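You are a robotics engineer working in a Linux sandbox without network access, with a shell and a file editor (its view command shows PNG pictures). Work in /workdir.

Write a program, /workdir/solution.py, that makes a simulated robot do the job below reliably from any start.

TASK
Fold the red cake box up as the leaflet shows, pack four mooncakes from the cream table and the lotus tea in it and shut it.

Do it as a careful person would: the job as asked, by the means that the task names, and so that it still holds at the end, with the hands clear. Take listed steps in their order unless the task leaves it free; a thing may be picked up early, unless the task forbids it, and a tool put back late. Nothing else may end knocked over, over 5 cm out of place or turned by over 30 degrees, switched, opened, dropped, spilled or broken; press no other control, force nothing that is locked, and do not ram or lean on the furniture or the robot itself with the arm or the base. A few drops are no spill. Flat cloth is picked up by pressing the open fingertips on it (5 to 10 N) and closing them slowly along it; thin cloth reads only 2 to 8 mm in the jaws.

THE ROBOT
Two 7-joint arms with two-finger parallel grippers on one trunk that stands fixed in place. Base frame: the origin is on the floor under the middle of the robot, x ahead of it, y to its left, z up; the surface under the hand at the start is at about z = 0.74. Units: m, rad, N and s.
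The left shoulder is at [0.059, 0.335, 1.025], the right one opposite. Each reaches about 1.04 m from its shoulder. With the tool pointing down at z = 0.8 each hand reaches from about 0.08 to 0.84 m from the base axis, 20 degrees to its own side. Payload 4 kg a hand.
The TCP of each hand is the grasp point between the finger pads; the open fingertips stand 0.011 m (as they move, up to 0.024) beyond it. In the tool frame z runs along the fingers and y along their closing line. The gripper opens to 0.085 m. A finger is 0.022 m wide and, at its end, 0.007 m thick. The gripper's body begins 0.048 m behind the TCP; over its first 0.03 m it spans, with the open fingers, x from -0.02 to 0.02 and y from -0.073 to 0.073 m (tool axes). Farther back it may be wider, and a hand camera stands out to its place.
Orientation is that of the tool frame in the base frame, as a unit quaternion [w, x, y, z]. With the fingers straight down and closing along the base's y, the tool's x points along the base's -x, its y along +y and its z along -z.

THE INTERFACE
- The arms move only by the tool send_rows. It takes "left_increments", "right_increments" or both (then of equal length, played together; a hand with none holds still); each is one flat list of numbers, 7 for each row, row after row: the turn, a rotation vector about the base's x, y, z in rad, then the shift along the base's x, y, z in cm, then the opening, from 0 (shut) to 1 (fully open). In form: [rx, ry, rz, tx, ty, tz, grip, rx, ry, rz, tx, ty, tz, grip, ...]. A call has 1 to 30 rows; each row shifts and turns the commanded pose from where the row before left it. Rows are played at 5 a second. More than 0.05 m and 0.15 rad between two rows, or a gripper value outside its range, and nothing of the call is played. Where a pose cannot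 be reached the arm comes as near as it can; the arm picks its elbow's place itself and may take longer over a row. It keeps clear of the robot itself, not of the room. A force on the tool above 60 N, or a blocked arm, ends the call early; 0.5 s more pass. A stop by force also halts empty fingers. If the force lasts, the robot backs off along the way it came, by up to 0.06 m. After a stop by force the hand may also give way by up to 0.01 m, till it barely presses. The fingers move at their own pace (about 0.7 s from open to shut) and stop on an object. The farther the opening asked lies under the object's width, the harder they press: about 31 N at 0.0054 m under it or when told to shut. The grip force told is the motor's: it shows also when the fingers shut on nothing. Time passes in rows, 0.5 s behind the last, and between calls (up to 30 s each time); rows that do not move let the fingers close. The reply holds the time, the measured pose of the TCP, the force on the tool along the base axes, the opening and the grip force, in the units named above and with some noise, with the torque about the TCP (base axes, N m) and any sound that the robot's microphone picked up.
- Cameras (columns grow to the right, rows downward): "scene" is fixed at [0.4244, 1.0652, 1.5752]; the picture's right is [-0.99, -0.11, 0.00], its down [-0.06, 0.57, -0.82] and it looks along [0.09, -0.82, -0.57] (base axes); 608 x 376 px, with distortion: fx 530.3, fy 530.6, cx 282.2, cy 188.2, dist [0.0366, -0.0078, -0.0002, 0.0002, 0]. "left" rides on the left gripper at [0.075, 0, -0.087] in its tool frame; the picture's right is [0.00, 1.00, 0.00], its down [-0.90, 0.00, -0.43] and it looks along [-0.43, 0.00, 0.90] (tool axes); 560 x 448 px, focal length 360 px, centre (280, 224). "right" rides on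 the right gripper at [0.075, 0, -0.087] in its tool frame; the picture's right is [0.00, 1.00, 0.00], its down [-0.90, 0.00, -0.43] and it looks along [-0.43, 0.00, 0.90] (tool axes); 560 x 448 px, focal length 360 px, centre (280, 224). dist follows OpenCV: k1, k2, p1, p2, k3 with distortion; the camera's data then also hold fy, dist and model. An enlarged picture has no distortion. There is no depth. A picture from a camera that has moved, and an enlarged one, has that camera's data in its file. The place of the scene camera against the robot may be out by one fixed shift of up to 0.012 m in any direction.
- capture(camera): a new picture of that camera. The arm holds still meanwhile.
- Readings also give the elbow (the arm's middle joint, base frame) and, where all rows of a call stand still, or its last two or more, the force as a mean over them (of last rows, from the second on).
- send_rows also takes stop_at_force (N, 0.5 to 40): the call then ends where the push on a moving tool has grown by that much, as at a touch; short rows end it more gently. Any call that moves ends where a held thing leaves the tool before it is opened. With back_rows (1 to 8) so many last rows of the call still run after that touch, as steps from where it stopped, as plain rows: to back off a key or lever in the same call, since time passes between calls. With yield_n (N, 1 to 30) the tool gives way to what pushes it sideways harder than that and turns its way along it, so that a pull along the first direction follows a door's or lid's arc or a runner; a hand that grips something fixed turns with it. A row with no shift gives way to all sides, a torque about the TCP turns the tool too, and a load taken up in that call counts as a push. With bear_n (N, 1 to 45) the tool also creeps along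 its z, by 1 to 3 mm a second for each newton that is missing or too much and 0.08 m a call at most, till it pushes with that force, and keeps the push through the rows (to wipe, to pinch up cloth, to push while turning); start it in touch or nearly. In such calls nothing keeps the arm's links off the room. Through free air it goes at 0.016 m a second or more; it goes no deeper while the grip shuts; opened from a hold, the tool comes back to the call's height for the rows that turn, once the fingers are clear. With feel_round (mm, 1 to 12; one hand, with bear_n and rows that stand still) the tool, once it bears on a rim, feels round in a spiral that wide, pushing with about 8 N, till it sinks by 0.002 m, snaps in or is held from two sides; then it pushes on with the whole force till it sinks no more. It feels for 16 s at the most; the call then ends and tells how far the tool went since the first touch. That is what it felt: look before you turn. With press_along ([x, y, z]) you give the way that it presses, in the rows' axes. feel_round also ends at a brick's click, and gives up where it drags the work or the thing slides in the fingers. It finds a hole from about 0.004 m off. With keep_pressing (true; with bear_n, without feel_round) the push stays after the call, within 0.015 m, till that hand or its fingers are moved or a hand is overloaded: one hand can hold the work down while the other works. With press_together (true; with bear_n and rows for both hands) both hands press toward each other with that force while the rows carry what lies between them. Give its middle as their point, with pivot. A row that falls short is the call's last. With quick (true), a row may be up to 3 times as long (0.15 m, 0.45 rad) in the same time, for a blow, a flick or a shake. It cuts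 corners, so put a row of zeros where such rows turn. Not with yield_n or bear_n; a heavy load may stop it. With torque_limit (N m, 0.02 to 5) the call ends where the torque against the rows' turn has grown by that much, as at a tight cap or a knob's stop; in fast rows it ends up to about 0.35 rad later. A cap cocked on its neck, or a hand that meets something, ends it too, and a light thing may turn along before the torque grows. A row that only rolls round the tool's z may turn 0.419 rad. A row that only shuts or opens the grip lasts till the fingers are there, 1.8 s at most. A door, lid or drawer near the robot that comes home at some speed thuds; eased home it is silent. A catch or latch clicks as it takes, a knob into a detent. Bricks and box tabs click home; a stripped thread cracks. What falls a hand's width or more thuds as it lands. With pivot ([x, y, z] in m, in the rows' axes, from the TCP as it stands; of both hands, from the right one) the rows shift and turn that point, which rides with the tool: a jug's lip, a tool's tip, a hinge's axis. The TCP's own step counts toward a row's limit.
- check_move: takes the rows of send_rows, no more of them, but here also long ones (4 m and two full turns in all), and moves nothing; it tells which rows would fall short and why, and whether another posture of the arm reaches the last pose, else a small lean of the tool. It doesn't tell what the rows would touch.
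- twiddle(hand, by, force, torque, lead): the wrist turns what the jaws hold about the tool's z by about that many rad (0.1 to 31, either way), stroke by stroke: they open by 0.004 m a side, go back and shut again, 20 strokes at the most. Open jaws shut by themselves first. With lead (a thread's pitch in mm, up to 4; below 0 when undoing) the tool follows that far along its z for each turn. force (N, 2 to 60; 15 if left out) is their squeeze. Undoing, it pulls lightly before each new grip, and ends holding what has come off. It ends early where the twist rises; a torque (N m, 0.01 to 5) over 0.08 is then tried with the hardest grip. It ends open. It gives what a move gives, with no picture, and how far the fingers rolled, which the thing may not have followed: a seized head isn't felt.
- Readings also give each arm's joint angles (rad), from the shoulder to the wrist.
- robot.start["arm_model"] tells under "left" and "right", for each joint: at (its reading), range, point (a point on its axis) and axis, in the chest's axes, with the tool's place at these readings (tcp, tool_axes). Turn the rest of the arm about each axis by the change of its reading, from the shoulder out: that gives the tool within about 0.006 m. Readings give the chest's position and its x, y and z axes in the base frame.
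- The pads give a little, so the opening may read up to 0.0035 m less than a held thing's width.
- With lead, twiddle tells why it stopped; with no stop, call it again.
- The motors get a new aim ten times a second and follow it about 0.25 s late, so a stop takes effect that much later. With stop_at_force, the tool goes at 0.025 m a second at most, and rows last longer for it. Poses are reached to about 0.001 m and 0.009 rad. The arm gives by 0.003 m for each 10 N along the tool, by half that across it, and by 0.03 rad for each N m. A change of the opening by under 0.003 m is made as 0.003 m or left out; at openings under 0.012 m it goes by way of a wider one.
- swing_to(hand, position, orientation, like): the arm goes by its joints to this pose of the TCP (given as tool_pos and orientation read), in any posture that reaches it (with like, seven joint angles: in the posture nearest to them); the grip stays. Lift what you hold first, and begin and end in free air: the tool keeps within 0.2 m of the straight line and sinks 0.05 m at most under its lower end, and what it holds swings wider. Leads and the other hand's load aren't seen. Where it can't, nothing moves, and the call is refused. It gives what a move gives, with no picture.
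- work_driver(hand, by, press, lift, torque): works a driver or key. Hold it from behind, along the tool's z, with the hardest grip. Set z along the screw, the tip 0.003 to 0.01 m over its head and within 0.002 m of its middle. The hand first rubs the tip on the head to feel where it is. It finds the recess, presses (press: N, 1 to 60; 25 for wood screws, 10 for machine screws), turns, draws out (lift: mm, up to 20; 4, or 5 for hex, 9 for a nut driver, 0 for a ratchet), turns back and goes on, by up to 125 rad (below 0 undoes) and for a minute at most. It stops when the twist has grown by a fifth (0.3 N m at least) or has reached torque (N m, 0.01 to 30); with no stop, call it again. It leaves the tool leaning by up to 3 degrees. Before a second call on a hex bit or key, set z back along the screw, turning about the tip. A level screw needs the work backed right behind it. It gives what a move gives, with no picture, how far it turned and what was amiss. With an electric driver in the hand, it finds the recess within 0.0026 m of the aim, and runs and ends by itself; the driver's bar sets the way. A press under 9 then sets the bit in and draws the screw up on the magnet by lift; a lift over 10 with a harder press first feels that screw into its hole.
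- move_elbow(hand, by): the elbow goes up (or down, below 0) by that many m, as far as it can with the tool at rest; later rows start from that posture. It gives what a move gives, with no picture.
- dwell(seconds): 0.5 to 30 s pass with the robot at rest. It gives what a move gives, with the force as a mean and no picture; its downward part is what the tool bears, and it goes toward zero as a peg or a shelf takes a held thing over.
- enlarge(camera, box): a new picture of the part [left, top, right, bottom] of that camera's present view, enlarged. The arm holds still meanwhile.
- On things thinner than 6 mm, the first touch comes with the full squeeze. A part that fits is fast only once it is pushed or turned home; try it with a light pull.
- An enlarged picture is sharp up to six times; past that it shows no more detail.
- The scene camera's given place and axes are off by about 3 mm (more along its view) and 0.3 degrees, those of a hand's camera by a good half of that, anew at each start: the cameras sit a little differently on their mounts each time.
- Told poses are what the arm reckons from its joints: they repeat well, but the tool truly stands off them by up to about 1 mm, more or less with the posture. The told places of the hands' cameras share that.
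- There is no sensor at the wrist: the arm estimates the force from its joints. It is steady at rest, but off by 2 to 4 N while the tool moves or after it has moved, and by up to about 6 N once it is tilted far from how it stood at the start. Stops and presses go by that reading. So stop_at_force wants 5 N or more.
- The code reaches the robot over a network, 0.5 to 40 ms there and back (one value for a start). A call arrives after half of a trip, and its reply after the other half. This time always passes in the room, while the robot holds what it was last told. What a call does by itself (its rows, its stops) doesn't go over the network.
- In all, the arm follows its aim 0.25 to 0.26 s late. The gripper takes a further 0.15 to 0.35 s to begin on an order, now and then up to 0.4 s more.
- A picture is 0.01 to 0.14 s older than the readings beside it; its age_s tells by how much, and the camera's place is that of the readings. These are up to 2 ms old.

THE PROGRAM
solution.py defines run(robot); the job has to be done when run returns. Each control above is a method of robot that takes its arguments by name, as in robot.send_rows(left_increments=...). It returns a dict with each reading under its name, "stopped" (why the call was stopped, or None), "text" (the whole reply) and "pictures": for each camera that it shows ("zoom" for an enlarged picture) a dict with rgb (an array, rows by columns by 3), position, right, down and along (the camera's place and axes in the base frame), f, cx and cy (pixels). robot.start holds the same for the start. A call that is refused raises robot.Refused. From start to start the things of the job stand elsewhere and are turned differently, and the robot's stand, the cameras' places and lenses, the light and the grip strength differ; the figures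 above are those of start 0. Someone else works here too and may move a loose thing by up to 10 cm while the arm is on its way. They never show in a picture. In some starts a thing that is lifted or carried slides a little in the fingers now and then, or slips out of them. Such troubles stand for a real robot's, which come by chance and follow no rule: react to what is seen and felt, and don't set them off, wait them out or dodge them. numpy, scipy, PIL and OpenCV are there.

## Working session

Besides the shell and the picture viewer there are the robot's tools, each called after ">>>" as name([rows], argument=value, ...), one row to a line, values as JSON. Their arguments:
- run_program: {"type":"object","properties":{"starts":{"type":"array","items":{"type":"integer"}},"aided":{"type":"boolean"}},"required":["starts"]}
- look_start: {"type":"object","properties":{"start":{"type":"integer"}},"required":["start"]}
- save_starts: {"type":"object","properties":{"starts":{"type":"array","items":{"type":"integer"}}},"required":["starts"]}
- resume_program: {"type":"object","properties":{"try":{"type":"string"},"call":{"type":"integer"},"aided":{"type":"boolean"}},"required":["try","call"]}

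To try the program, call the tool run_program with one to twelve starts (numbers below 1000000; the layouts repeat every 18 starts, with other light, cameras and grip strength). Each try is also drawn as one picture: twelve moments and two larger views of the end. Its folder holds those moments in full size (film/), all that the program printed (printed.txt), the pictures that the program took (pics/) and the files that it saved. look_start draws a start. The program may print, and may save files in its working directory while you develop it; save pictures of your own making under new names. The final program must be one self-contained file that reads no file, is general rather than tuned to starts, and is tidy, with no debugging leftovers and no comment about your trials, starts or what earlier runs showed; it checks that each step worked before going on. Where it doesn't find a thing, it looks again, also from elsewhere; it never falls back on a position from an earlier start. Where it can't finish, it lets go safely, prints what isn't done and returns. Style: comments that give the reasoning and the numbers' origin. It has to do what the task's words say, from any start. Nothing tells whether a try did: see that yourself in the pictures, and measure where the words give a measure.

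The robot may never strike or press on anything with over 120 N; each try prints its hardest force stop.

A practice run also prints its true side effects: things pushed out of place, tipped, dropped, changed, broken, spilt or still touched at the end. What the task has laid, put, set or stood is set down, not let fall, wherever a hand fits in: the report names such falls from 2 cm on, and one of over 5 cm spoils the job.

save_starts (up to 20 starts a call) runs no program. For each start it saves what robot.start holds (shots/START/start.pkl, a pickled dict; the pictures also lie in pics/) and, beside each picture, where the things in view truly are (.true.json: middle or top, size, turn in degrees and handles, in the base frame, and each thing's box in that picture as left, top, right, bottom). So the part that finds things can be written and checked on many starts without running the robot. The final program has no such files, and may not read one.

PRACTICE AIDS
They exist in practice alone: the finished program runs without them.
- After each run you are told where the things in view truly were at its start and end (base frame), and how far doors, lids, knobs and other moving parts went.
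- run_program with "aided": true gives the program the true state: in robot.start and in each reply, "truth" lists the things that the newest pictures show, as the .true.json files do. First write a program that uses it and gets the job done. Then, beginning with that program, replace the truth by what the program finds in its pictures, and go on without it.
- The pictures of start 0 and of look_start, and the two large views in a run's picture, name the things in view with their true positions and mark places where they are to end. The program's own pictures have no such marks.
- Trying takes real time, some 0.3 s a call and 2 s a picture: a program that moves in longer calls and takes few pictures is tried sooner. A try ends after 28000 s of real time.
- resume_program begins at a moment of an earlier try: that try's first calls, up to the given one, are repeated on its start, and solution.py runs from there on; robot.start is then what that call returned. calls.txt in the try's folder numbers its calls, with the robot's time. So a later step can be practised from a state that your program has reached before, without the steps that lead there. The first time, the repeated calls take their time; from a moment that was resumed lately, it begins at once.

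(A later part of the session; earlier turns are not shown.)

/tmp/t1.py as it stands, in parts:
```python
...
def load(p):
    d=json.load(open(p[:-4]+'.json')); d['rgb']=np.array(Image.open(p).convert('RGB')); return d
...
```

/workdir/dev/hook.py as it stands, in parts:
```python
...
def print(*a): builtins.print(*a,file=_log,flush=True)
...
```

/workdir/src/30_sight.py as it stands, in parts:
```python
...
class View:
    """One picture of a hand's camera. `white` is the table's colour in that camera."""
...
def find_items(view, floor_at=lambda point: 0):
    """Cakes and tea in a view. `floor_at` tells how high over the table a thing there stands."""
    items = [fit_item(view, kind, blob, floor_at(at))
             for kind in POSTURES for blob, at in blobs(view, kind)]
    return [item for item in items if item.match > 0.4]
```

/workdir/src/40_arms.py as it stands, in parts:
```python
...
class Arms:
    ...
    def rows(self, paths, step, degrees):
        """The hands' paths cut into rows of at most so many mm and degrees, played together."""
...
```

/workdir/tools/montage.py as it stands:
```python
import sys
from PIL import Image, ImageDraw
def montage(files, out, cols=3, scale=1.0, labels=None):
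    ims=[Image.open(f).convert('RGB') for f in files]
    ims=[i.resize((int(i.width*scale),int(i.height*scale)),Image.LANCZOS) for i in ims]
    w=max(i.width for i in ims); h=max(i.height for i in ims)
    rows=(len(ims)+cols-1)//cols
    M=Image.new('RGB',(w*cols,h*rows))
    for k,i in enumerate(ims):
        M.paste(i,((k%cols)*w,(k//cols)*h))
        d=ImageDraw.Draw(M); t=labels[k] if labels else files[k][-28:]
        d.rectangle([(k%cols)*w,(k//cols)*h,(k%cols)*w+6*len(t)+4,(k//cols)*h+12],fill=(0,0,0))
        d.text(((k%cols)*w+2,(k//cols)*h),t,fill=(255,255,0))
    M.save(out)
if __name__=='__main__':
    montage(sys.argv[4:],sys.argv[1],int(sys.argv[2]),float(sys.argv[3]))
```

```bash
cd /workdir; cat > /tmp/a.py <<'E'
import glob,numpy as np,collections
for d in sorted(glob.glob('runs/078_*')):
    prev=None; rows=[]
    for l in open(d+'/log.txt'):
        w=l.split()
        if w[:1]!=['G']: continue
        o=np.array([[float(x) for x in s.split('/')] for s in w[7:11]]); over=o[:,1].max()>7
        if w[4]=='0': prev=None
        if prev is not None: rows.append((prev[1],prev[0],over))
        prev=o[1:].mean(0)
    r=np.array(rows); print(d,'overshoots at prev F/gap',r[r[:,2]>0,:2].round(1).tolist())
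    print('   hist F',[(b,int(((r[:,0]>=b)&(r[:,0]<b+.5)).sum())) for b in np.arange(0.5,4,.5)])
for d in sorted(glob.glob('runs/074_*')):
    T=collections.defaultdict(list)
    for l in open(d+'/log.txt'):
        w=l.replace('*','').split()
        if w[:1]!=['G']: continue
        parts=' '.join(w[4:]).split('|')[:3]; s=''
        for p in parts:
            o=np.array([[float(x) for x in s_.split('/')] for s_ in p.split()]); s+='X' if o[:,1].max()>7 or o[:,0].max()>49.2 else '%d'%round(o[-1,1])
        T[w[3]].append(w[2]+':'+s)
    print(d,dict(sorted(T.items())))
for d in sorted(glob.glob('runs/073_*'))[:6]:
    print(d,[' '.join(l.split()[4:5]+l.split()[6:7])+(' X' if max(float(s.replace('*','').split('/')[1]) for s in l.split() if '/' in s)>7 else ' .') for l in open(d+'/log.txt') if l.startswith('G') and 'cake' in l])
E
python3 /tmp/a.py
```

```text
runs/078_start15 overshoots at prev F/gap [[3.0, 47.7], [2.6, 47.7]]
   hist F [(np.float64(0.5), 28), (np.float64(1.0), 24), (np.float64(1.5), 13), (np.float64(2.0), 3), (np.float64(2.5), 1), (np.float64(3.0), 1), (np.float64(3.5), 0)]
runs/078_start16 overshoots at prev F/gap [[3.7, 47.6], [2.9, 47.2]]
   hist F [(np.float64(0.5), 12), (np.float64(1.0), 23), (np.float64(1.5), 11), (np.float64(2.0), 8), (np.float64(2.5), 5), (np.float64(3.0), 1), (np.float64(3.5), 1)]
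runs/078_start8 overshoots at prev F/gap [[2.0, 47.5], [1.6, 47.5], [2.4, 47.5], [2.3, 47.5]]
   hist F [(np.float64(0.5), 12), (np.float64(1.0), 18), (np.float64(1.5), 7), (np.float64(2.0), 6), (np.float64(2.5), 1), (np.float64(3.0), 0), (np.float64(3.5), 1)]
runs/074_start11 {'46.6': ['2:24X', '1:43X', '0:332', '2:222'], '47.1': ['1:122', '0:223', '2:22X', '1:222'], '47.6': ['0:2XX', '2:101', '1:2X2', '0:1X2']}
runs/074_start16 {'46.6': ['2:33X', '1:221', '0:66X', '2:444'], '47.1': ['1:3X0', '0:300', '2:101', '1:2X0'], '47.6': ['0:112', '2:100', '1:101', '0:222']}
runs/074_start5 {'46.6': ['0:333', '2:23X', '1:23X', '0:323'], '47.1': ['2:2X2', '1:323', '0:2XX', '2:4X0'], '47.6': ['1:212', '0:121', '2:211', '1:201']}
runs/074_start8 {'46.6': ['1:22X', '0:X23', '2:X10', '1:2X1'], '47.1': ['0:100', '2:223', '1:200', '0:12X'], '47.6': ['2:110', '1:100', '0:111', '2:111']}
runs/073_start10 ['B 0 .', 'A 0 .', 'B -3 .', 'A -3 .', 'B 3 .', 'A 3 .', 'B 3 .', 'A 3 .', 'B -3 .', 'A 3 .', 'B 0 .', 'A 3 .']
runs/073_start12 ['B 0 .', 'A 0 .', 'B 0 .', 'A 3 .', 'B -3 .', 'A 3 .', 'B -3 .', 'A -3 .', 'B 0 .', 'A 0 .', 'B -3 .', 'A 3 .']
runs/073_start14 ['A -3 .', 'B 3 .', 'A -3 .', 'B 3 .', 'A 0 .', 'B 3 .', 'A 0 .', 'B 3 .', 'A 3 .', 'B 0 .', 'A 3 .', 'B 0 .']
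runs/073_start16 ['B 3 .', 'A 3 .', 'B 0 .', 'A 0 .', 'B -3 X', 'A -3 .', 'B 3 .', 'A 0 .', 'B -3 X', 'A 3 .', 'B 3 X', 'A 3 .']
runs/073_start5 ['B 3 .', 'A 0 .', 'B -3 X', 'A 3 .', 'B 3 .', 'A -3 .', 'B 0 X', 'A -3 .', 'B 0 .', 'A 0 .', 'B 3 .', 'A 3 .']
runs/073_start8 ['A 3 .', 'B 3 .', 'A -3 .', 'B 0 X', 'A 3 .', 'B -3 .', 'A -3 .', 'B 0 .', 'A 3 .', 'B 3 .', 'A -3 .', 'B 0 .']
```

```bash
cd /workdir; grep -h "^G" runs/074_*/log.txt | grep -E "carried|LOST" | awk '{print $4,$(NF-3),$(NF-1),$NF}' | sort | awk '{printf "%s; ",$0}' | cut -c1-1500; echo; grep -B4 -A4 "jawcam cake.* 0.[07]0" runs/076_*/log.txt | cut -c1-200
```

```text
46.6 46.0/2.6 carried 46.0/1.6; 46.6 46.8/0.9 carried 46.8/0.5; 46.6 47.5/2.4 carried 47.5/2.3; 46.6 47.5/2.7 carried 47.5/2.6; 46.6 47.6/1.2 carried 47.6/1.3; 46.6 47.6/2.8 carried 47.2/1.8; 46.6 47.6/2.9 carried 47.6/2.8; 46.6 47.6/3.3 carried 47.6/3.3; 46.6 47.6/4.0 carried 47.6/4.3; 46.6 47.9/2.2 carried 47.9/2.2; 47.1 47.2/1.2 carried 47.2/1.8; 47.1 47.9/1.7 carried 47.9/1.6; 47.1 47.9/2.1 carried 47.9/1.9; 47.1 47.9/2.6 carried 47.9/1.6; 47.1 47.9/2.8 carried 47.9/1.9; 47.1 48.0/1.8 carried 47.6/2.1; 47.1 48.0/2.5 carried 47.6/2.0; 47.1 48.0/2.9 carried 48.0/2.9; 47.6 47.9/1.1 carried 47.9/0.9; 47.6 47.9/1.2 carried 47.9/1.2; 47.6 48.0/2.1 carried 48.0/2.3; 47.6 48.0/2.4 carried 48.0/1.9; 47.6 48.2/0.7 carried 48.2/1.0; 47.6 48.4/0.8 carried 48.4/1.1; 47.6 48.4/1.1 carried 48.4/0.6; 47.6 48.4/1.2 carried 48.4/0.6; 47.6 48.4/1.7 carried 48.4/1.6; 47.6 48.5/1.3 carried 48.5/1.0; 47.6 48.5/1.8 carried 48.5/1.3; 47.6 48.5/2.1 carried 47.9/1.2; 

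runs/076_start9/log.txt-   item 35 cake [ -38.4 -419.2] 23 (52, 52, 27) 1.08 yaw -177 pitch 0 err[-1.2 -2. ]
runs/076_start9/log.txt-   grip 46.8: 47.9 2.8, 47.9 2.8
runs/076_start9/log.txt-   !! #245 t=458.9 ['stopped in row 5 (right hand): the held thing left the tool; the commanded pose is now the measured one']
runs/076_start9/log.txt-  carried #247 r [-58.  -31.   74.7] F[-1.2  0.7 -1.5] g46.9/0
runs/076_start9/log.txt:   jawcam cake 281 279 0.00
runs/076_start9/log.txt-   in jaws? 0.0 0.00024340663
runs/076_start9/log.txt-Trouble in fetch: the cake slipped out on the way
runs/076_start9/log.txt-look #252 t=469 p36 [556.7  86.9  -2.9] err[-2.3  0.9  0.1] bw=36/36
runs/076_start9/log.txt-   items c[-155.  252.]err[-237.     9.2] c[ 80. 255.]err[-2.2  0.4] c[ 347. -361.]err[1.9 2.8] t[ 174. -157.]err[-2.1  2.2] -2
--
runs/076_start9/log.txt-   item 120 cake [-151.5  254.1] 45 (52, 52, 27) 1.01 yaw 185 pitch 0 err[0.5 1.3]
runs/076_start9/log.txt-   item 35 cake [-152.8  253.7] 44 (52, 52, 27) 1.09 yaw 185 pitch 0 err[-0.7  1. ]
runs/076_start9/log.txt-   grip 46.8: 47.6 1.7, 47.6 1.7
runs/076_start9/log.txt-  carried #283 l [ 1.  -3.9 73.9] F[ 0.4  0.5 -0.2] g47.6/2
runs/076_start9/log.txt:   jawcam cake 281 277 0.70
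runs/076_start9/log.txt-  down    #286 l [ 0.3 -4.  13.3] F[-0.5 -0.9  1. ] g47.6/2
runs/076_start9/log.txt-look #290 t=521 p46 [557.2  86.4  -2.9] err[-1.8  0.4  0.1] bw=36/?
runs/076_start9/log.txt-   items c[ 80. 255.]err[-2.2  0.4] c[-63. -28.]err[-3.  1.] c[-2. -2.]err[-2.7  2. ] t[ 174. -157.]err[-2.  2.] -3
runs/076_start9/log.txt-   item 120 cake [ 82.7 256.8] -2 (52, 52, 27) 0.96 yaw 183 pitch 0 err[0.9 1.6]
```

```bash
cd /workdir; sed -n '/== back/,/#290/p' runs/076_start9/log.txt | cut -c1-200 | head -30; grep -n "24[3-8] " runs/076_start9/calls.txt | cut -c1-200 | head; cat runs/076_start9/printed.txt | head; ls runs/076_start9/pics/*.png | sed -n 35,42p | xargs -n1 basename | tr '\n' ' '; F=$(ls runs/076_start9/pics/*.png | sed -n '35p;36p;38p;39p'); python3 tools/montage.py view/m.png 2 0.9 $F
```

```text
== back #234 t=446 real 1005
   item 120 cake [ -37.6 -419.4] 31 (52, 52, 27) 0.99 yaw -176 pitch 0 err[-0.5 -2.2]
   item 35 cake [ -38.4 -419.2] 23 (52, 52, 27) 1.08 yaw -177 pitch 0 err[-1.2 -2. ]
   grip 46.8: 47.9 2.8, 47.9 2.8
   !! #245 t=458.9 ['stopped in row 5 (right hand): the held thing left the tool; the commanded pose is now the measured one']
  carried #247 r [-58.  -31.   74.7] F[-1.2  0.7 -1.5] g46.9/0
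   jawcam cake 281 279 0.00
   in jaws? 0.0 0.00024340663
Trouble in fetch: the cake slipped out on the way
look #252 t=469 p36 [556.7  86.9  -2.9] err[-2.3  0.9  0.1] bw=36/36
   items c[-155.  252.]err[-237.     9.2] c[ 80. 255.]err[-2.2  0.4] c[ 347. -361.]err[1.9 2.8] t[ 174. -157.]err[-2.1  2.2] -2
   item 120 cake [ 345.6 -366.3] 35 (52, 52, 27) 0.97 yaw -174 pitch 18 err[ 0.2 -2.5]
   item 35 cake [ 346.2 -366. ] 32 (52, 52, 27) 0.93 yaw -174 pitch 18 err[ 0.9 -2.3]
   grip 46.8: 47.9 2.3, 47.9 2.8
  carried #264 r [-56.6 -30.6  78.2] F[-1.8  0.5  0.2] g47.9/2
   jawcam cake 282 279 1.00
   !! #267 t=492.8 ['stopped in row 1 (right hand): the held thing left the tool; the commanded pose is now the measured one']
  down    #268 r [-56.1 -30.1  17.1] F[-2.4 -0.3  4.4] g47.9/2
look #272 t=498 p41 [557.   86.9  -2.9] err[-2.   0.9  0.1] bw=36/36
   items c[-155.  252.]err[-237.     9.2] c[ 80. 255.]err[-2.2  0.4] c[-64. -29.]err[-4.1  0.2] t[ 175. -156.]err[-1.6  2.7] -3
   item 120 cake [-151.5  254.1] 45 (52, 52, 27) 1.01 yaw 185 pitch 0 err[0.5 1.3]
   item 35 cake [-152.8  253.7] 44 (52, 52, 27) 1.09 yaw 185 pitch 0 err[-0.7  1. ]
   grip 46.8: 47.6 1.7, 47.6 1.7
  carried #283 l [ 1.  -3.9 73.9] F[ 0.4  0.5 -0.2] g47.6/2
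   jawcam cake 281 277 0.70
  down    #286 l [ 0.3 -4.  13.3] F[-0.5 -0.9  1. ] g47.6/2
look #290 t=521 p46 [557.2  86.4  -2.9] err[-1.8  0.4  0.1] bw=36/?
243:243 456.0 s send_rows
244:244 457.5 s dwell
245:245 458.9 s send_rows
246:246 462.8 s send_rows
247:247 466.6 s send_rows
248:248 466.6 s capture
DONE
279_right.png 288_right.png 289_right.png 291_left.png 292_right.png 296_right.png 298_right.png 306_right.png 
```

View /workdir/view/m.png

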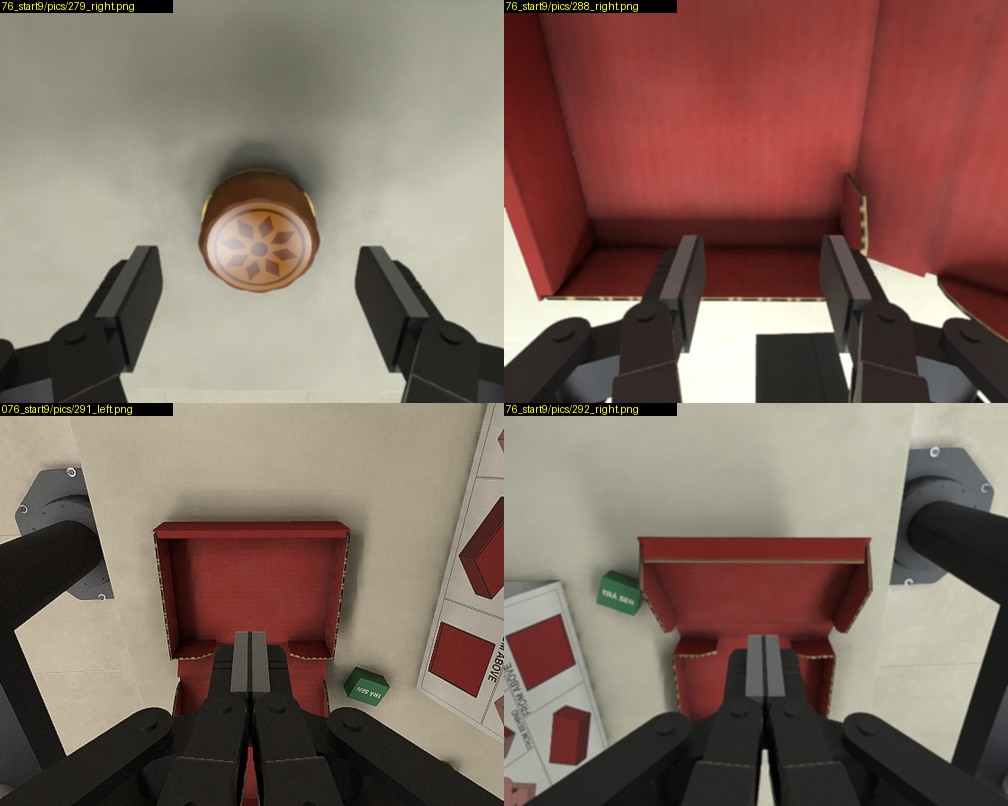

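```bash
cd /workdir; F=$(ls runs/076_start8/pics/*.png | sed -n '59,62p'); echo $F; python3 tools/montage.py view/m.png 4 0.55 $F; grep -n "" runs/076_start4/joints.txt | head -3; python3 - <<'E'
import pickle,glob,numpy as np
for d in sorted(glob.glob('/workdir/shots/*'),key=lambda d:int(d.split('/')[-1])):
    s=pickle.load(open(d+'/start.pkl','rb'))
    print(d.split('/')[-1],*[np.round(np.degrees(s[h+'_joint angles'])).astype(int) for h in ('left','right')])
print([ (round(np.degrees(j['range'][0])),round(np.degrees(j['range'][1]))) for j in s['arm_model']['right']['joints']] if 'joints' in s['arm_model']['right'] else s['arm_model']['right'])
E
```

```text
runs/076_start8/pics/394_right.png runs/076_start8/pics/397_right.png runs/076_start8/pics/399_right.png runs/076_start8/pics/401_right.png
1:1 send [-18  11 -39  81   7  91 159] [  72   15   78   84  -15   93 -176]
2:4 send [-11  23 -36  69  21  74 156] [  52   31   75   71  -36   80 -164]
3:7 send [  3  23 -15  67  11  74 133] [  47   62  128   73  -82  118 -175]
0 [-10  27 -40  83  18  76 149] [-25  34 -54  84  28  76 148]
1 [-10  29 -45  79  21  81 145] [-25  32 -61  86  28  79 142]
2 [ -2  23 -44  84  16  80 137] [-27  31 -65  84  28  83 142]
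3 [ -7  24 -33  83  13  76 154] [-23  33 -61  85  29  79 140]
4 [-10  26 -36  88  16  72 152] [ -35   25   11   86   -5   69 -134]
5 [ -7  32 -41  85  21  71 143] [-26  34 -57  87  29  75 147]
6 [-17  29 -36  85  18  72 158] [-27  36 -57  85  30  76 147]
7 [-17  23 -39  88  15  75 156] [-17  29 -54  78  24  85 144]
8 [-19  24 -42  92  17  70 153] [-10  33 -48  83  25  75 141]
9 [-26  41 -72  89  40  80 131] [-15  32 -51  85  25  75 142]
10 [ -6  25 -36  77  15  82 151] [-19  15 -51  89  12  81 147]
11 [  7  35 -31  74  18  75 142] [-41  32 -80  84  31  89 142]
12 [-13  25 -38  90  16  70 153] [-18  28 -53  78  22  84 146]
13 [-33  47 -73  81  45  83 141] [ -7  19 -44  86  13  81 143]
14 [  28   27   53   80  -21   83 -156] [ -6  34 -43  83  24  73 140]
15 [  5  19 -30  85   9  79 144] [-32  33 -73  82  31  88 140]
16 [  2  34 -35  79  19  73 142] [-30  40 -61  80  34  80 149]
17 [ -8  25 -35  81  14  79 152] [-17  28 -51  80  21  82 147]
{'at': [-0.29042, 0.48642, -0.88314, 1.39033, 0.37263, 1.43571, 2.55708], 'range': [[-3.05433, 3.05433], [-2.19911, 2.19911], [-3.05433, 3.05433], [0.03491, 2.53073], [-3.05433, 3.05433], [-2.04204, 2.04204], [-3.05433, 3.05433]], 'point': [[0.06, -0.33, -0.1284], [0.0585, -0.3352, 0.0], [0.1508, -0.3694, 0.186], [0.242, -0.3925, 0.3743], [0.4114, -0.2735, 0.3488], [0.4989, -0.2155, 0.3347], [0.499, -0.2152, 0.1672]], 'axis': [[0.0, 0.0, 1.0], [0.2864, 0.9581, 0.0], [-0.4478, 0.1339, -0.8841], [-0.4727, 0.8038, 0.3612], [-0.827, -0.5462, 0.1332], [-0.551, 0.8345, 0.0003], [-0.0011, -0.0011, 1.0]], 'slides': [False, False, False, False, False, False, False], 'tcp': [0.4991, -0.215, 0.0252], 'tool_axes': [[-1.0, 0.0009, -0.0011], [0.0009, 1.0, 0.0011], [0.0011, 0.0011, -1.0]]}
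```

View /workdir/view/m.png

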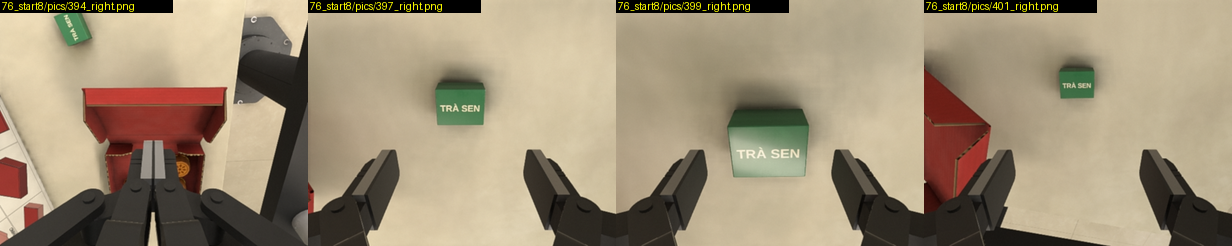

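```bash
cd /workdir; cat > /tmp/t1.py <<'E'
import sys,json,glob
import numpy as np, cv2
from PIL import Image
exec(''.join(open(f).read() for f in sorted(glob.glob('/workdir/src/*.py'))))
def load(p):
    d=json.load(open(p[:-4]+'.json')); d['rgb']=np.array(Image.open(p).convert('RGB')); return d
st=[eval(l.split(' ',1)[1]) for l in open('/workdir/runs/076_start8/states.txt')][-1]
v=View(load('/workdir/runs/076_start8/pics/399_right.png'),np.array(st['white']['right']),False)
print(find_items(v))
cv2.imwrite('/workdir/view/m.png',np.uint8(np.hstack([v.colour['tea'][150:350,180:400]*255,v.tinge['tea'][150:350,180:400]*255])))
E
python3 /tmp/t1.py; for d in runs/076_*; do echo $(basename $d) $(grep -B3 -A1 "level" $d/log.txt | grep -E "level|slack|seat|peek" | sed -E 's/.* r \[([^]]*)\] F\[([^]]*)\].*/r[\1] F[\2]/; s/.*(wt=[0-9]*).*/\1/' | tr '\n' ' '); done | cut -c1-200; for s in 0 7 10 16 8; do grep -h -m1 "^look" runs/076_start$s/log.txt | cut -c1-12; n=$(grep -m1 "^look" runs/076_start$s/log.txt | grep -o "#[0-9]*" | tr -d '#'); awk -v n=$n '$1<=n{l=$0} END{print l}' runs/076_start$s/joints.txt; done
```

```text
[]
076_start0 r[-58.5 84.3 53.6] F[-0.8 0. 29.3] wt=81 r[-58.4 81.9 53. ] F[-0.9 -1. 37.7] wt=86
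076_start10 r[-58.6 81.7 53. ] F[-2.5 -1.8 29.7] wt=82 r[-58.3 79.6 52.9] F[ 0.9 -2.5 35.4] wt=86
076_start12 r[-58.9 84. 53. ] F[-1. -5. 21.4] wt=84 r[-58.6 80.6 51.8] F[ 0.2 -3. 38.2] wt=91
076_start13 r[-59.3 84.1 53.4] F[-1.9 -2.5 21.1] wt=84 r[-60. 80.4 52.2] F[-1.5 -1.3 40.6] wt=93
076_start14 r[-58.3 83. 54.1] F[-3.6 -0.3 32.4] wt=81 r[-58. 80.5 52.4] F[-2.8 -2.3 38.7] wt=90
076_start15 r[-58.3 82. 53.5] F[-1. -3.2 28.4] wt=82 r[-58.5 83.6 53.2] F[-2.8 -5.4 39.1] wt=85
076_start16 r[-59.2 81.9 53.3] F[-2.4 -1.3 21.9] wt=83 r[-58.5 78.6 52.4] F[-1.8 0.6 38.2] wt=92
076_start4
076_start5 r[-58.3 85.4 53.8] F[-0.7 -1.3 31.6] wt=83 r[-58.5 81.6 53. ] F[-0.2 -2.1 37.7] wt=91
076_start7 r[-58.2 84.4 53.9] F[ 0.2 -0.8 31.1] wt=81 r[-56.8 80.9 53.6] F[ 1.2 0.1 31.9] wt=82
076_start8 r[-58.8 86.9 52.8] F[-1.1 -4.3 31.8] wt=82 r[-59.1 83.7 52.6] F[-0.3 -3.1 35.6] wt=90
076_start9 r[-58.7 83.8 53.1] F[-1.8 -2.5 17.8] wt=84 r[-58. 83.3 52.4] F[-2.8 -3.8 37.2] wt=90
look #9 t=9 
7 send [ 68  36  67  72 -32  92 -95] [ 60  33  91  91 -33  89 -61]
look #9 t=9 
7 send [ 17  46  23  36 -17 100 -80] [  43   40   50   55  -30   95 -108]
look #9 t=10
7 send [ 50  38  63  67 -33  93 -98] [ 27  41  32  47 -21  96 -81]
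look #9 t=10
7 send [  58   39   60   62  -33   94 -101] [ 42  35  69  75 -32  91 -64]
look #9 t=10
7 send [ 49  34  59  71 -28  90 -49] [100  41 110  99 -38  96 -92]
```

View /workdir/view/m.png

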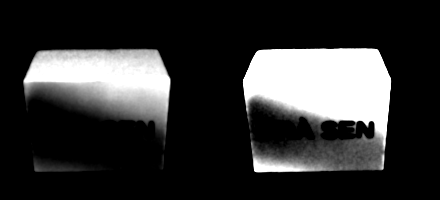

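```bash
cd /workdir && wc -l src/* && cat src/10_base.py src/20_card.py
```

```text
   69 src/10_base.py
   66 src/20_card.py
  256 src/30_sight.py
  219 src/40_arms.py
  234 src/50_job.py
  393 src/60_fold.py
  228 src/70_pack.py
  132 src/80_shut.py
 1597 total
"""Fold the red cake box, pack four mooncakes and the lotus tea, and shut it.

Lengths are in mm, angles in degrees, forces in N. Most poses are given in the box's frame: the
origin lies on the table under the middle of the box's floor, +Y points to the front wall, -Y to
the lid and +X to the "far" side wall. The blank is first slid round till these axes are the
robot's, so that each hand always meets each crease in the same way.
"""
import re
from collections import namedtuple

import cv2
import numpy as np
from scipy.spatial.transform import Rotation

TABLE = 740.0                                  # height of the table top, from the task's text
HANDS = ("left", "right")
SIDE = {"left": 1, "right": -1}                # on which side of the robot (+-y) a hand belongs
OTHER = {"left": "right", "right": "left"}
UP = np.array([0.0, 0.0, 1.0])


class Trouble(Exception):
    """A step did not go as it should; the message says how."""


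def vec(*values):
    return np.array(values, float)


def sin(degrees):
    return np.sin(np.radians(degrees))


def cos(degrees):
    return np.cos(np.radians(degrees))


def bearing(v):
    return np.degrees(np.arctan2(v[1], v[0]))


def wrap(degrees):
    return (degrees + 180) % 360 - 180


def turn(axis, degrees):
    return Rotation.from_rotvec(np.radians(degrees) * np.asarray(axis, float)).as_matrix()


def spin(degrees):
    """Rotation about the vertical."""
    c, s = cos(degrees), sin(degrees)
    return np.array([[c, -s, 0], [s, c, 0], [0, 0, 1]])


class Frame:
    """A place on the table and a heading, against the robot's base."""

    def __init__(self, x=0.0, y=0.0, heading=0.0):
        self.place = vec(x, y, heading)
        self.origin, self.heading, self.axes = vec(x, y, TABLE), heading, spin(heading)

    def to_base(self, points):
        return np.asarray(points, float) @ self.axes.T + self.origin

    def from_base(self, points):
        return (np.asarray(points, float) - self.origin) @ self.axes


# ------------------------------------------------------------------------------------------------
# The card. All its measures are taken from pictures of the flat blank.

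CARD = 3.0                    # thickness; each crease turns about the middle of it
HALF_X, HALF_Y = 106.5, 86.5  # from the middle of the floor to its creases
WALL = 48.0                   # crease to crease, front and back wall
WALL_TOP = 6.8                # the strip between the front wall and the inner wall
LID = 163.0

# A panel hangs on its parent by a crease through `hinge` and extends `length` along `out`. Its
# outline is in (along the crease, out from it) and begins and ends on the crease.
Panel = namedtuple("Panel", "parent hinge out length outline")


def panel(parent, hinge, out, outline):
    outline = np.array(outline, float)
    return Panel(parent, vec(*hinge, CARD / 2), vec(*out, 0), outline[:, 1].max(), outline)


def both_ways(half):
    return half + [(-s, d) for s, d in half[::-1]]


def make_panels():
    panels = {
        "front wall": panel("floor", (0, HALF_Y), (0, 1), both_ways([(108, 0), (108, WALL)])),
        "wall top": panel("front wall", (0, HALF_Y + WALL), (0, 1),
                          both_ways([(104, 0), (104, WALL_TOP)])),
        "inner wall": panel("wall top", (0, HALF_Y + WALL + WALL_TOP), (0, 1),
                            both_ways([(103.5, 0), (101, 45.2)])),
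        "back wall": panel("floor", (0, -HALF_Y), (0, -1), both_ways([(108, 0), (108, WALL)])),
        "lid": panel("back wall", (0, -HALF_Y - WALL), (0, -1), both_ways([(102, 0), (102, LID)])),
        "flap": panel("lid", (0, -HALF_Y - WALL - LID), (0, -1), both_ways([(97.5, 0), (86, 40)])),
    }
    wing = [(3.5, 0), (6, 8), (11, 15), (20, 24), (34, 33), (51, 40.5), (141, 40.5), (156, 0)]
    for name, sx in (("far", 1), ("near", -1)):
        panels[name + " side"] = panel("floor", (sx * HALF_X, 0), (sx, 0),
                                       both_ways([(84.5, 0), (84.5, 47)]))
        panels[name + " wing"] = panel("lid", (sx * 102, -HALF_Y - WALL), (sx, 0),
                                       [(sx * s, d) for s, d in wing])
        for end, sy, length in (("front", 1, 59.5), ("back", -1, 54.5)):
            ear = [(2.5, 0), (2.5, length), (35.5, length), (45.5, length - 20), (45.5, 0)]
            panels[f"{name} {end} ear"] = panel(name + " side", (sx * HALF_X, sy * 83), (0, sy),
                                                [(sx * sy * s, d) for s, d in ear])
    return panels


PANELS = make_panels()
FLOOR = np.array([(HALF_X, HALF_Y), (HALF_X, -HALF_Y), (-HALF_X, -HALF_Y), (-HALF_X, HALF_Y)])


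def card_shape(angles):
    """Middle surface and inner normal of each panel, in the box's frame, with the creases folded
    by `angles`."""
    placed = {"floor": (np.eye(3), np.zeros(3))}
    shape = {"floor": (np.c_[FLOOR, np.full(4, CARD / 2)], UP)}
    for name, p in PANELS.items():
        along = np.cross(p.out, UP)
        fold = turn(along, angles.get(name, 0))
        axes, shift = placed[p.parent]
        axes, shift = placed[name] = axes @ fold, shift + axes @ (p.hinge - fold @ p.hinge)
        flat = p.hinge + np.outer(p.outline[:, 0], along) + np.outer(p.outline[:, 1], p.out)
        shape[name] = flat @ axes.T + shift, axes[:, 2]
    return shape
```

```bash
cd /workdir && cat src/30_sight.py
```

```text
# ------------------------------------------------------------------------------------------------
# Seeing. There is no depth, so things are found by drawing their known shapes into a picture and
# shifting them till they cover their own colour best.

def ramp(value, low, high):
    return np.clip((value - low) / (high - low), 0, 1)


def climb(score, start, steps, halvings):
    """Pattern search for the highest score, with steps that are halved as it closes in."""
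    best, top = np.array(start, float), score(start)
    for k in range(halvings + 1):
        moves = [sign * row for row in np.diag(steps) / 2 ** k for sign in (1, -1)]
        for _ in range(12):
            before = top
            for move in moves:
                value = score(best + move)
                if value > top:
                    best, top = best + move, value
            if top == before:
                break
    return best, top


# What the shut gripper hides from its own camera, in focal lengths from the picture's centre.
OWN_HAND = np.array(both_ways([(0.065, 0.065), (0.125, 0.11), (0.145, 0.295), (0.33, 0.295),
                               (1.2, 0.88), (1.2, 1.2)]))


class View:
    """One picture of a hand's camera. `white` is the table's colour in that camera."""

    def __init__(self, picture, white=None, jaws_shut=True):
        self.axes = np.array([picture["right"], picture["down"], picture["along"]], float)
        self.eye = np.array(picture["position"]) * 1000
        self.f, self.centre = picture["f"], vec(picture["cx"], picture["cy"]) - 0.5
        rgb = cv2.GaussianBlur(picture["rgb"].astype(np.float32), (0, 0), 0.7)
        if white is None:
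            green = rgb[..., 1]
            white = np.median(rgb[green >= np.percentile(green, 60)], axis=0)
        self.white = white
        r, g, b = np.moveaxis(rgb * (white.mean() / white).astype(np.float32), -1, 0)
        self.grey = g
        # Colour ratios do not depend on the light's strength. Against a grey table the card has
        # red 0.5 and yellow 0, a cake red 0.25 and yellow 0.3, and the tea red -0.35.
        red, yellow = (r - g) / (r + g + 10), (g - b) / (g + b + 10)
        self.card = ramp(red, 0.12, 0.32) * (1 - ramp(yellow, 0.06, 0.16))
        self.colour = {"cake": ramp(red, 0.03, 0.11) * ramp(yellow, 0.08, 0.18),
                       "tea": ramp(-red, 0.07, 0.2)}
        # Glare and shade leave only a tinge, too faint to find a thing by but good to outline it.
        self.tinge = {"cake": ramp(red, 0.03, 0.07) * (1 - self.card * ramp(red, 0.28, 0.36)),
                      "tea": ramp(-red, 0.055, 0.09)}
        # The grippers are nearly black and may hide anything, so such pixels count neither way.
        self.clear = np.float32(ramp(np.maximum(r, g), 0.18 * white.mean(), 0.3 * white.mean()))
        if jaws_shut:
            for image in (self.clear, self.card):
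                cv2.fillPoly(image, [np.int32(self.centre + self.f * OWN_HAND)], 0)

    def pixels(self, points):
        p = (points - self.eye) @ self.axes.T
        return self.centre + self.f * p[..., :2] / np.maximum(p[..., 2:], 20)

    def ground(self, pixel, height):
        """The point at this height over the table that is seen at the pixel."""
        ray = np.r_[(np.asarray(pixel) - self.centre) / self.f, 1] @ self.axes
        return self.eye + ray * (TABLE + height - self.eye[2]) / min(ray[2], -0.05)

    def evidence(self, share):
        return (share - (1 - share) * self.clear).astype(np.float32)

    def paint(self, canvas, points, value):
        corners = np.round(self.pixels(points) * 16).astype(np.int32)
        cv2.fillPoly(canvas, [corners], value, cv2.LINE_8, 4)

    def draw_card(self, shape, frame):
        """Where the card should look red: the faces turned to the camera, less the cut edges that
        point up, which are brown. These edges show an ear against the red floor behind it."""
        canvas = np.zeros(self.grey.shape, np.uint8)
        edges = []
        for name, (points, normal) in shape.items():
            points, normal = frame.to_base(points), frame.axes @ normal
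            skin = normal * CARD / 2 * np.sign(normal @ (self.eye - points[0]))
            self.paint(canvas, points + skin, 1)
            if abs(normal[2]) < 0.8 and name.endswith(("side", "ear", "wing", "flap", "inner wall")):
                middle = points[:, 2].mean()
                    if min(a[2], b[2]) > middle and abs(a[2] - b[2]) < np.linalg.norm(a - b) / 2:
                        edges.append(np.array([a + skin, b + skin, b - skin, a - skin]))
        for edge in edges:
            self.paint(canvas, edge, 0)
        return canvas


def covered(evidence, canvas):
    return cv2.mean(evidence, canvas)[0] * cv2.countNonZero(canvas)


class CardFit:
    """Fits the card's place and the angles of its creases to some views."""

    def __init__(self, views):
        self.views = views
        self.evidence = [cv2.GaussianBlur(v.evidence(v.card), (0, 0), 0.8) for v in views]

    def score(self, shape, frame):
        return sum(covered(e, v.draw_card(shape, frame)) for v, e in zip(self.views, self.evidence))

    def place(self, frame, angles, step=16):
        shape = card_shape(angles)
        # One degree moves the card's outline by about 3 mm.
        best, _ = climb(lambda p: self.score(shape, Frame(*p)), frame.place,
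                        [step, step, step / 3], int(np.log2(step / 0.25)))
        return Frame(*best)

    def disagreement(self, frame, angles):
        """By how much each view sees the card beside the mean of them all."""
        shape = card_shape(angles)
        shifts = [climb(lambda d: covered(e, v.draw_card(shape, Frame(*frame.place + np.r_[d, 0]))),
                        (0, 0), (2, 2), 3)[0] for v, e in zip(self.views, self.evidence)]
        mean = np.mean(shifts, axis=0)
        return np.clip(shifts - mean, -5, 5)

    def search(self):
        """The flat blank, wherever it lies: its area's middle is 68 mm from the floor's."""
        view = max(self.views, key=lambda v: v.card.sum())
        count, _, stats, middles = cv2.connectedComponentsWithStats(np.uint8(view.card > 0.5))
        if count < 2:
            return Frame()
        middle = view.ground(middles[1 + np.argmax(stats[1:, cv2.CC_STAT_AREA])], CARD)
        shape = card_shape({})
        guesses = [vec(*(middle + spin(a) @ vec(0, 68, 0))[:2], a) for a in range(-180, 180, 20)]
        fits = [climb(lambda p: self.score(shape, Frame(*p)), g, [40, 40, 10], 1) for g in guesses]
        return self.place(Frame(*max(fits, key=lambda fit: fit[1])[0]), {})

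    def angle(self, frame, angles, name, low, high):
        def score(angle):
            return self.score(card_shape({**angles, name: angle}), frame)
        rough = max(np.arange(low, high + 1, 3), key=score)
        return float(max(rough + np.arange(-2, 2.1, 0.5), key=score))

    def quality(self, frame, angles):
        """The share of the drawn card that is red indeed, where no gripper hides it."""
        shape = card_shape(angles)
        red = told = 0
        for view in self.views:
            canvas = view.draw_card(shape, frame)
            card = np.maximum(view.card, np.maximum(*view.colour.values()))
            red += covered(card, canvas)
            told += covered(np.maximum(card, view.clear), canvas)
        return red / max(told, 5000)


def table_edge(views):
    """x of the table's front edge, or None. It runs across the robot's front, and is the farthest
    sharp line that crosses the whole of a view."""
    xs, ys = np.arange(220.0, 520.0), np.arange(-600.0, 600.0, 4)
    grid = np.stack([*np.meshgrid(xs, ys, indexing="ij"), np.full((len(xs), len(ys)), TABLE)], -1)
    steps = []
    for view in views:
        uv = view.pixels(grid).astype(np.float32)
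        free = view.clear * (1 - cv2.dilate(view.card, np.ones((9, 9))))
        grey, free = (cv2.remap(np.float32(image), uv[..., 0], uv[..., 1], cv2.INTER_LINEAR)
                      for image in (np.log(view.grey + 5), free))
        step = grey[3:] - grey[:-3]
        steps.append(np.ma.array(step, mask=np.minimum(free[3:], free[:-3]) < 0.95))
    step = np.ma.concatenate(steps, axis=1)
    strength = np.abs(np.ma.median(step, axis=1).filled(0)) * (step.count(axis=1) > 60)
    lines = np.flatnonzero(strength > 0.025)      # grain and soft shadows stay under 0.01
    if len(lines) == 0:
        return None
    first = max(lines[-1] - 4, 0)
    return xs[first + np.argmax(strength[first:lines[-1] + 1])] + 1.5


# What is packed, as measured in pictures: cakes 52 across and 27 high, the tea 50 x 40 x 28. Each
# way that a thing can lie is (length, width, height); the first is the usual one.
POSTURES = {"cake": [(52, 52, 27), (52, 27, 52)], "tea": [(50, 40, 28), (50, 28, 40), (40, 28, 50)]}
Item = namedtuple("Item", "kind at heading size match whole")


def corners(kind, size):
    if kind == "tea":
        unit = [(x, y, z) for x in (-1, 1) for y in (-1, 1) for z in (-1, 1)]
    else:
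        ring = [(cos(a), sin(a)) for a in range(0, 360, 20)]
        flat = size == POSTURES["cake"][0]
        unit = [(c, s, k) if flat else (c, k, s) for c, s in ring for k in (-1, 1)]
    return (np.array(unit) + UP) * size / 2


def fit_item(view, kind, blob, floor):
    """The place, heading and posture in which the thing's outline fits the blob best."""
    evidence = cv2.GaussianBlur(view.evidence(np.maximum(blob, 0.8 * view.tinge[kind])), (0, 0), 1)
    middle = np.argwhere(blob > 0.5).mean(axis=0)[::-1]

    def outline(points, place):
        canvas = np.zeros(blob.shape, np.uint8)
        uv = view.pixels(Frame(*place).to_base(points + UP * floor))
        cv2.fillConvexPoly(canvas, cv2.convexHull(np.int32(np.round(uv * 16))), 1, cv2.LINE_8, 4)
        return canvas

    # Of a thing that the picture's border or the gripper cuts off, the posture can't be told.
    rim = cv2.dilate(blob, np.ones((7, 7))) - blob
    whole = blob[2:-2, 2:-2].sum() == blob.sum() and (rim * view.clear).sum() > 0.9 * rim.sum()
    fits = []
    for size in POSTURES[kind] if whole else POSTURES[kind][:1]:
        points, at = corners(kind, size), view.ground(middle, floor + size[2] / 2)[:2]

        def score(place):
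            return covered(evidence, outline(points, place))
        start = max((vec(*at, a) for a in range(0, 180, 15)), key=score)
        place, top = climb(score, start, [4, 4, 8], 3)
        # An odd posture has to fit clearly better than the usual one.
        fits.append((top / blob.sum() - 0.08 * (size != POSTURES[kind][0]), place, size))
    match, place, size = max(fits, key=lambda fit: fit[0])
    return Item(kind, place[:2], place[2], size, match, whole)


def blobs(view, kind):
    """The patches of a thing's colour that are as large as it, each with where it is."""
    mask = np.uint8(view.colour[kind] > 0.5)
    if kind == "tea":                              # a band of glare may cut its glossy top in two
        mask |= cv2.morphologyEx(mask, cv2.MORPH_CLOSE, np.ones((71, 71))) & (view.tinge[kind] > 0.5)
    # Opening removes the card's thin brown edges; the hull fills print, pattern and glare.
    mask = cv2.morphologyEx(mask, cv2.MORPH_CLOSE, np.ones((3, 3)))
    mask = cv2.morphologyEx(mask, cv2.MORPH_OPEN, np.ones((4, 4)))
    for contour in cv2.findContours(mask, cv2.RETR_EXTERNAL, cv2.CHAIN_APPROX_NONE)[0]:
        at = view.ground(contour[:, 0].mean(axis=0), 14)
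        scale = view.f / np.linalg.norm(at - view.eye)                 # px per mm
        # Beyond the hands' reach stand other tables, whose things are not ours.
        if not (250 < at[0] < 1020 and abs(at[1]) < 650):
            continue
        parts = [contour[:, 0]]
        # From above either thing covers about 2100 mm2. Cakes that touch make one larger patch,
        # whose rim is shared out among the points that lie deepest in it.
        if kind == "cake" and 3600 < cv2.contourArea(cv2.convexHull(contour)) / scale ** 2 < 16000:
            depth = cv2.distanceTransform(cv2.drawContours(0 * mask, [contour], 0, 1, -1),
                                          cv2.DIST_L2, 5)
            middles = []
            while depth.max() > 17 * scale:
                middles.append(cv2.minMaxLoc(depth)[3])
                cv2.circle(depth, middles[-1], int(44 * scale), 0, -1)
            if len(middles) > 1:
                nearest = np.linalg.norm(contour - middles, axis=2).argmin(axis=1)
                parts = [parts[0][nearest == k] for k in set(nearest)]
        for hull in map(cv2.convexHull, parts):
            if 900 < cv2.contourArea(hull) / scale ** 2 < 4200:
                yield (cv2.fillConvexPoly(np.zeros(mask.shape, np.float32), hull, 1),
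                       view.ground(hull[:, 0].mean(axis=0), 14))


def find_items(view, floor_at=lambda point: 0):
    """Cakes and tea in a view. `floor_at` tells how high over the table a thing there stands."""
    items = [fit_item(view, kind, blob, floor_at(at))
             for kind in POSTURES for blob, at in blobs(view, kind)]
    return [item for item in items if item.match > 0.4]
```

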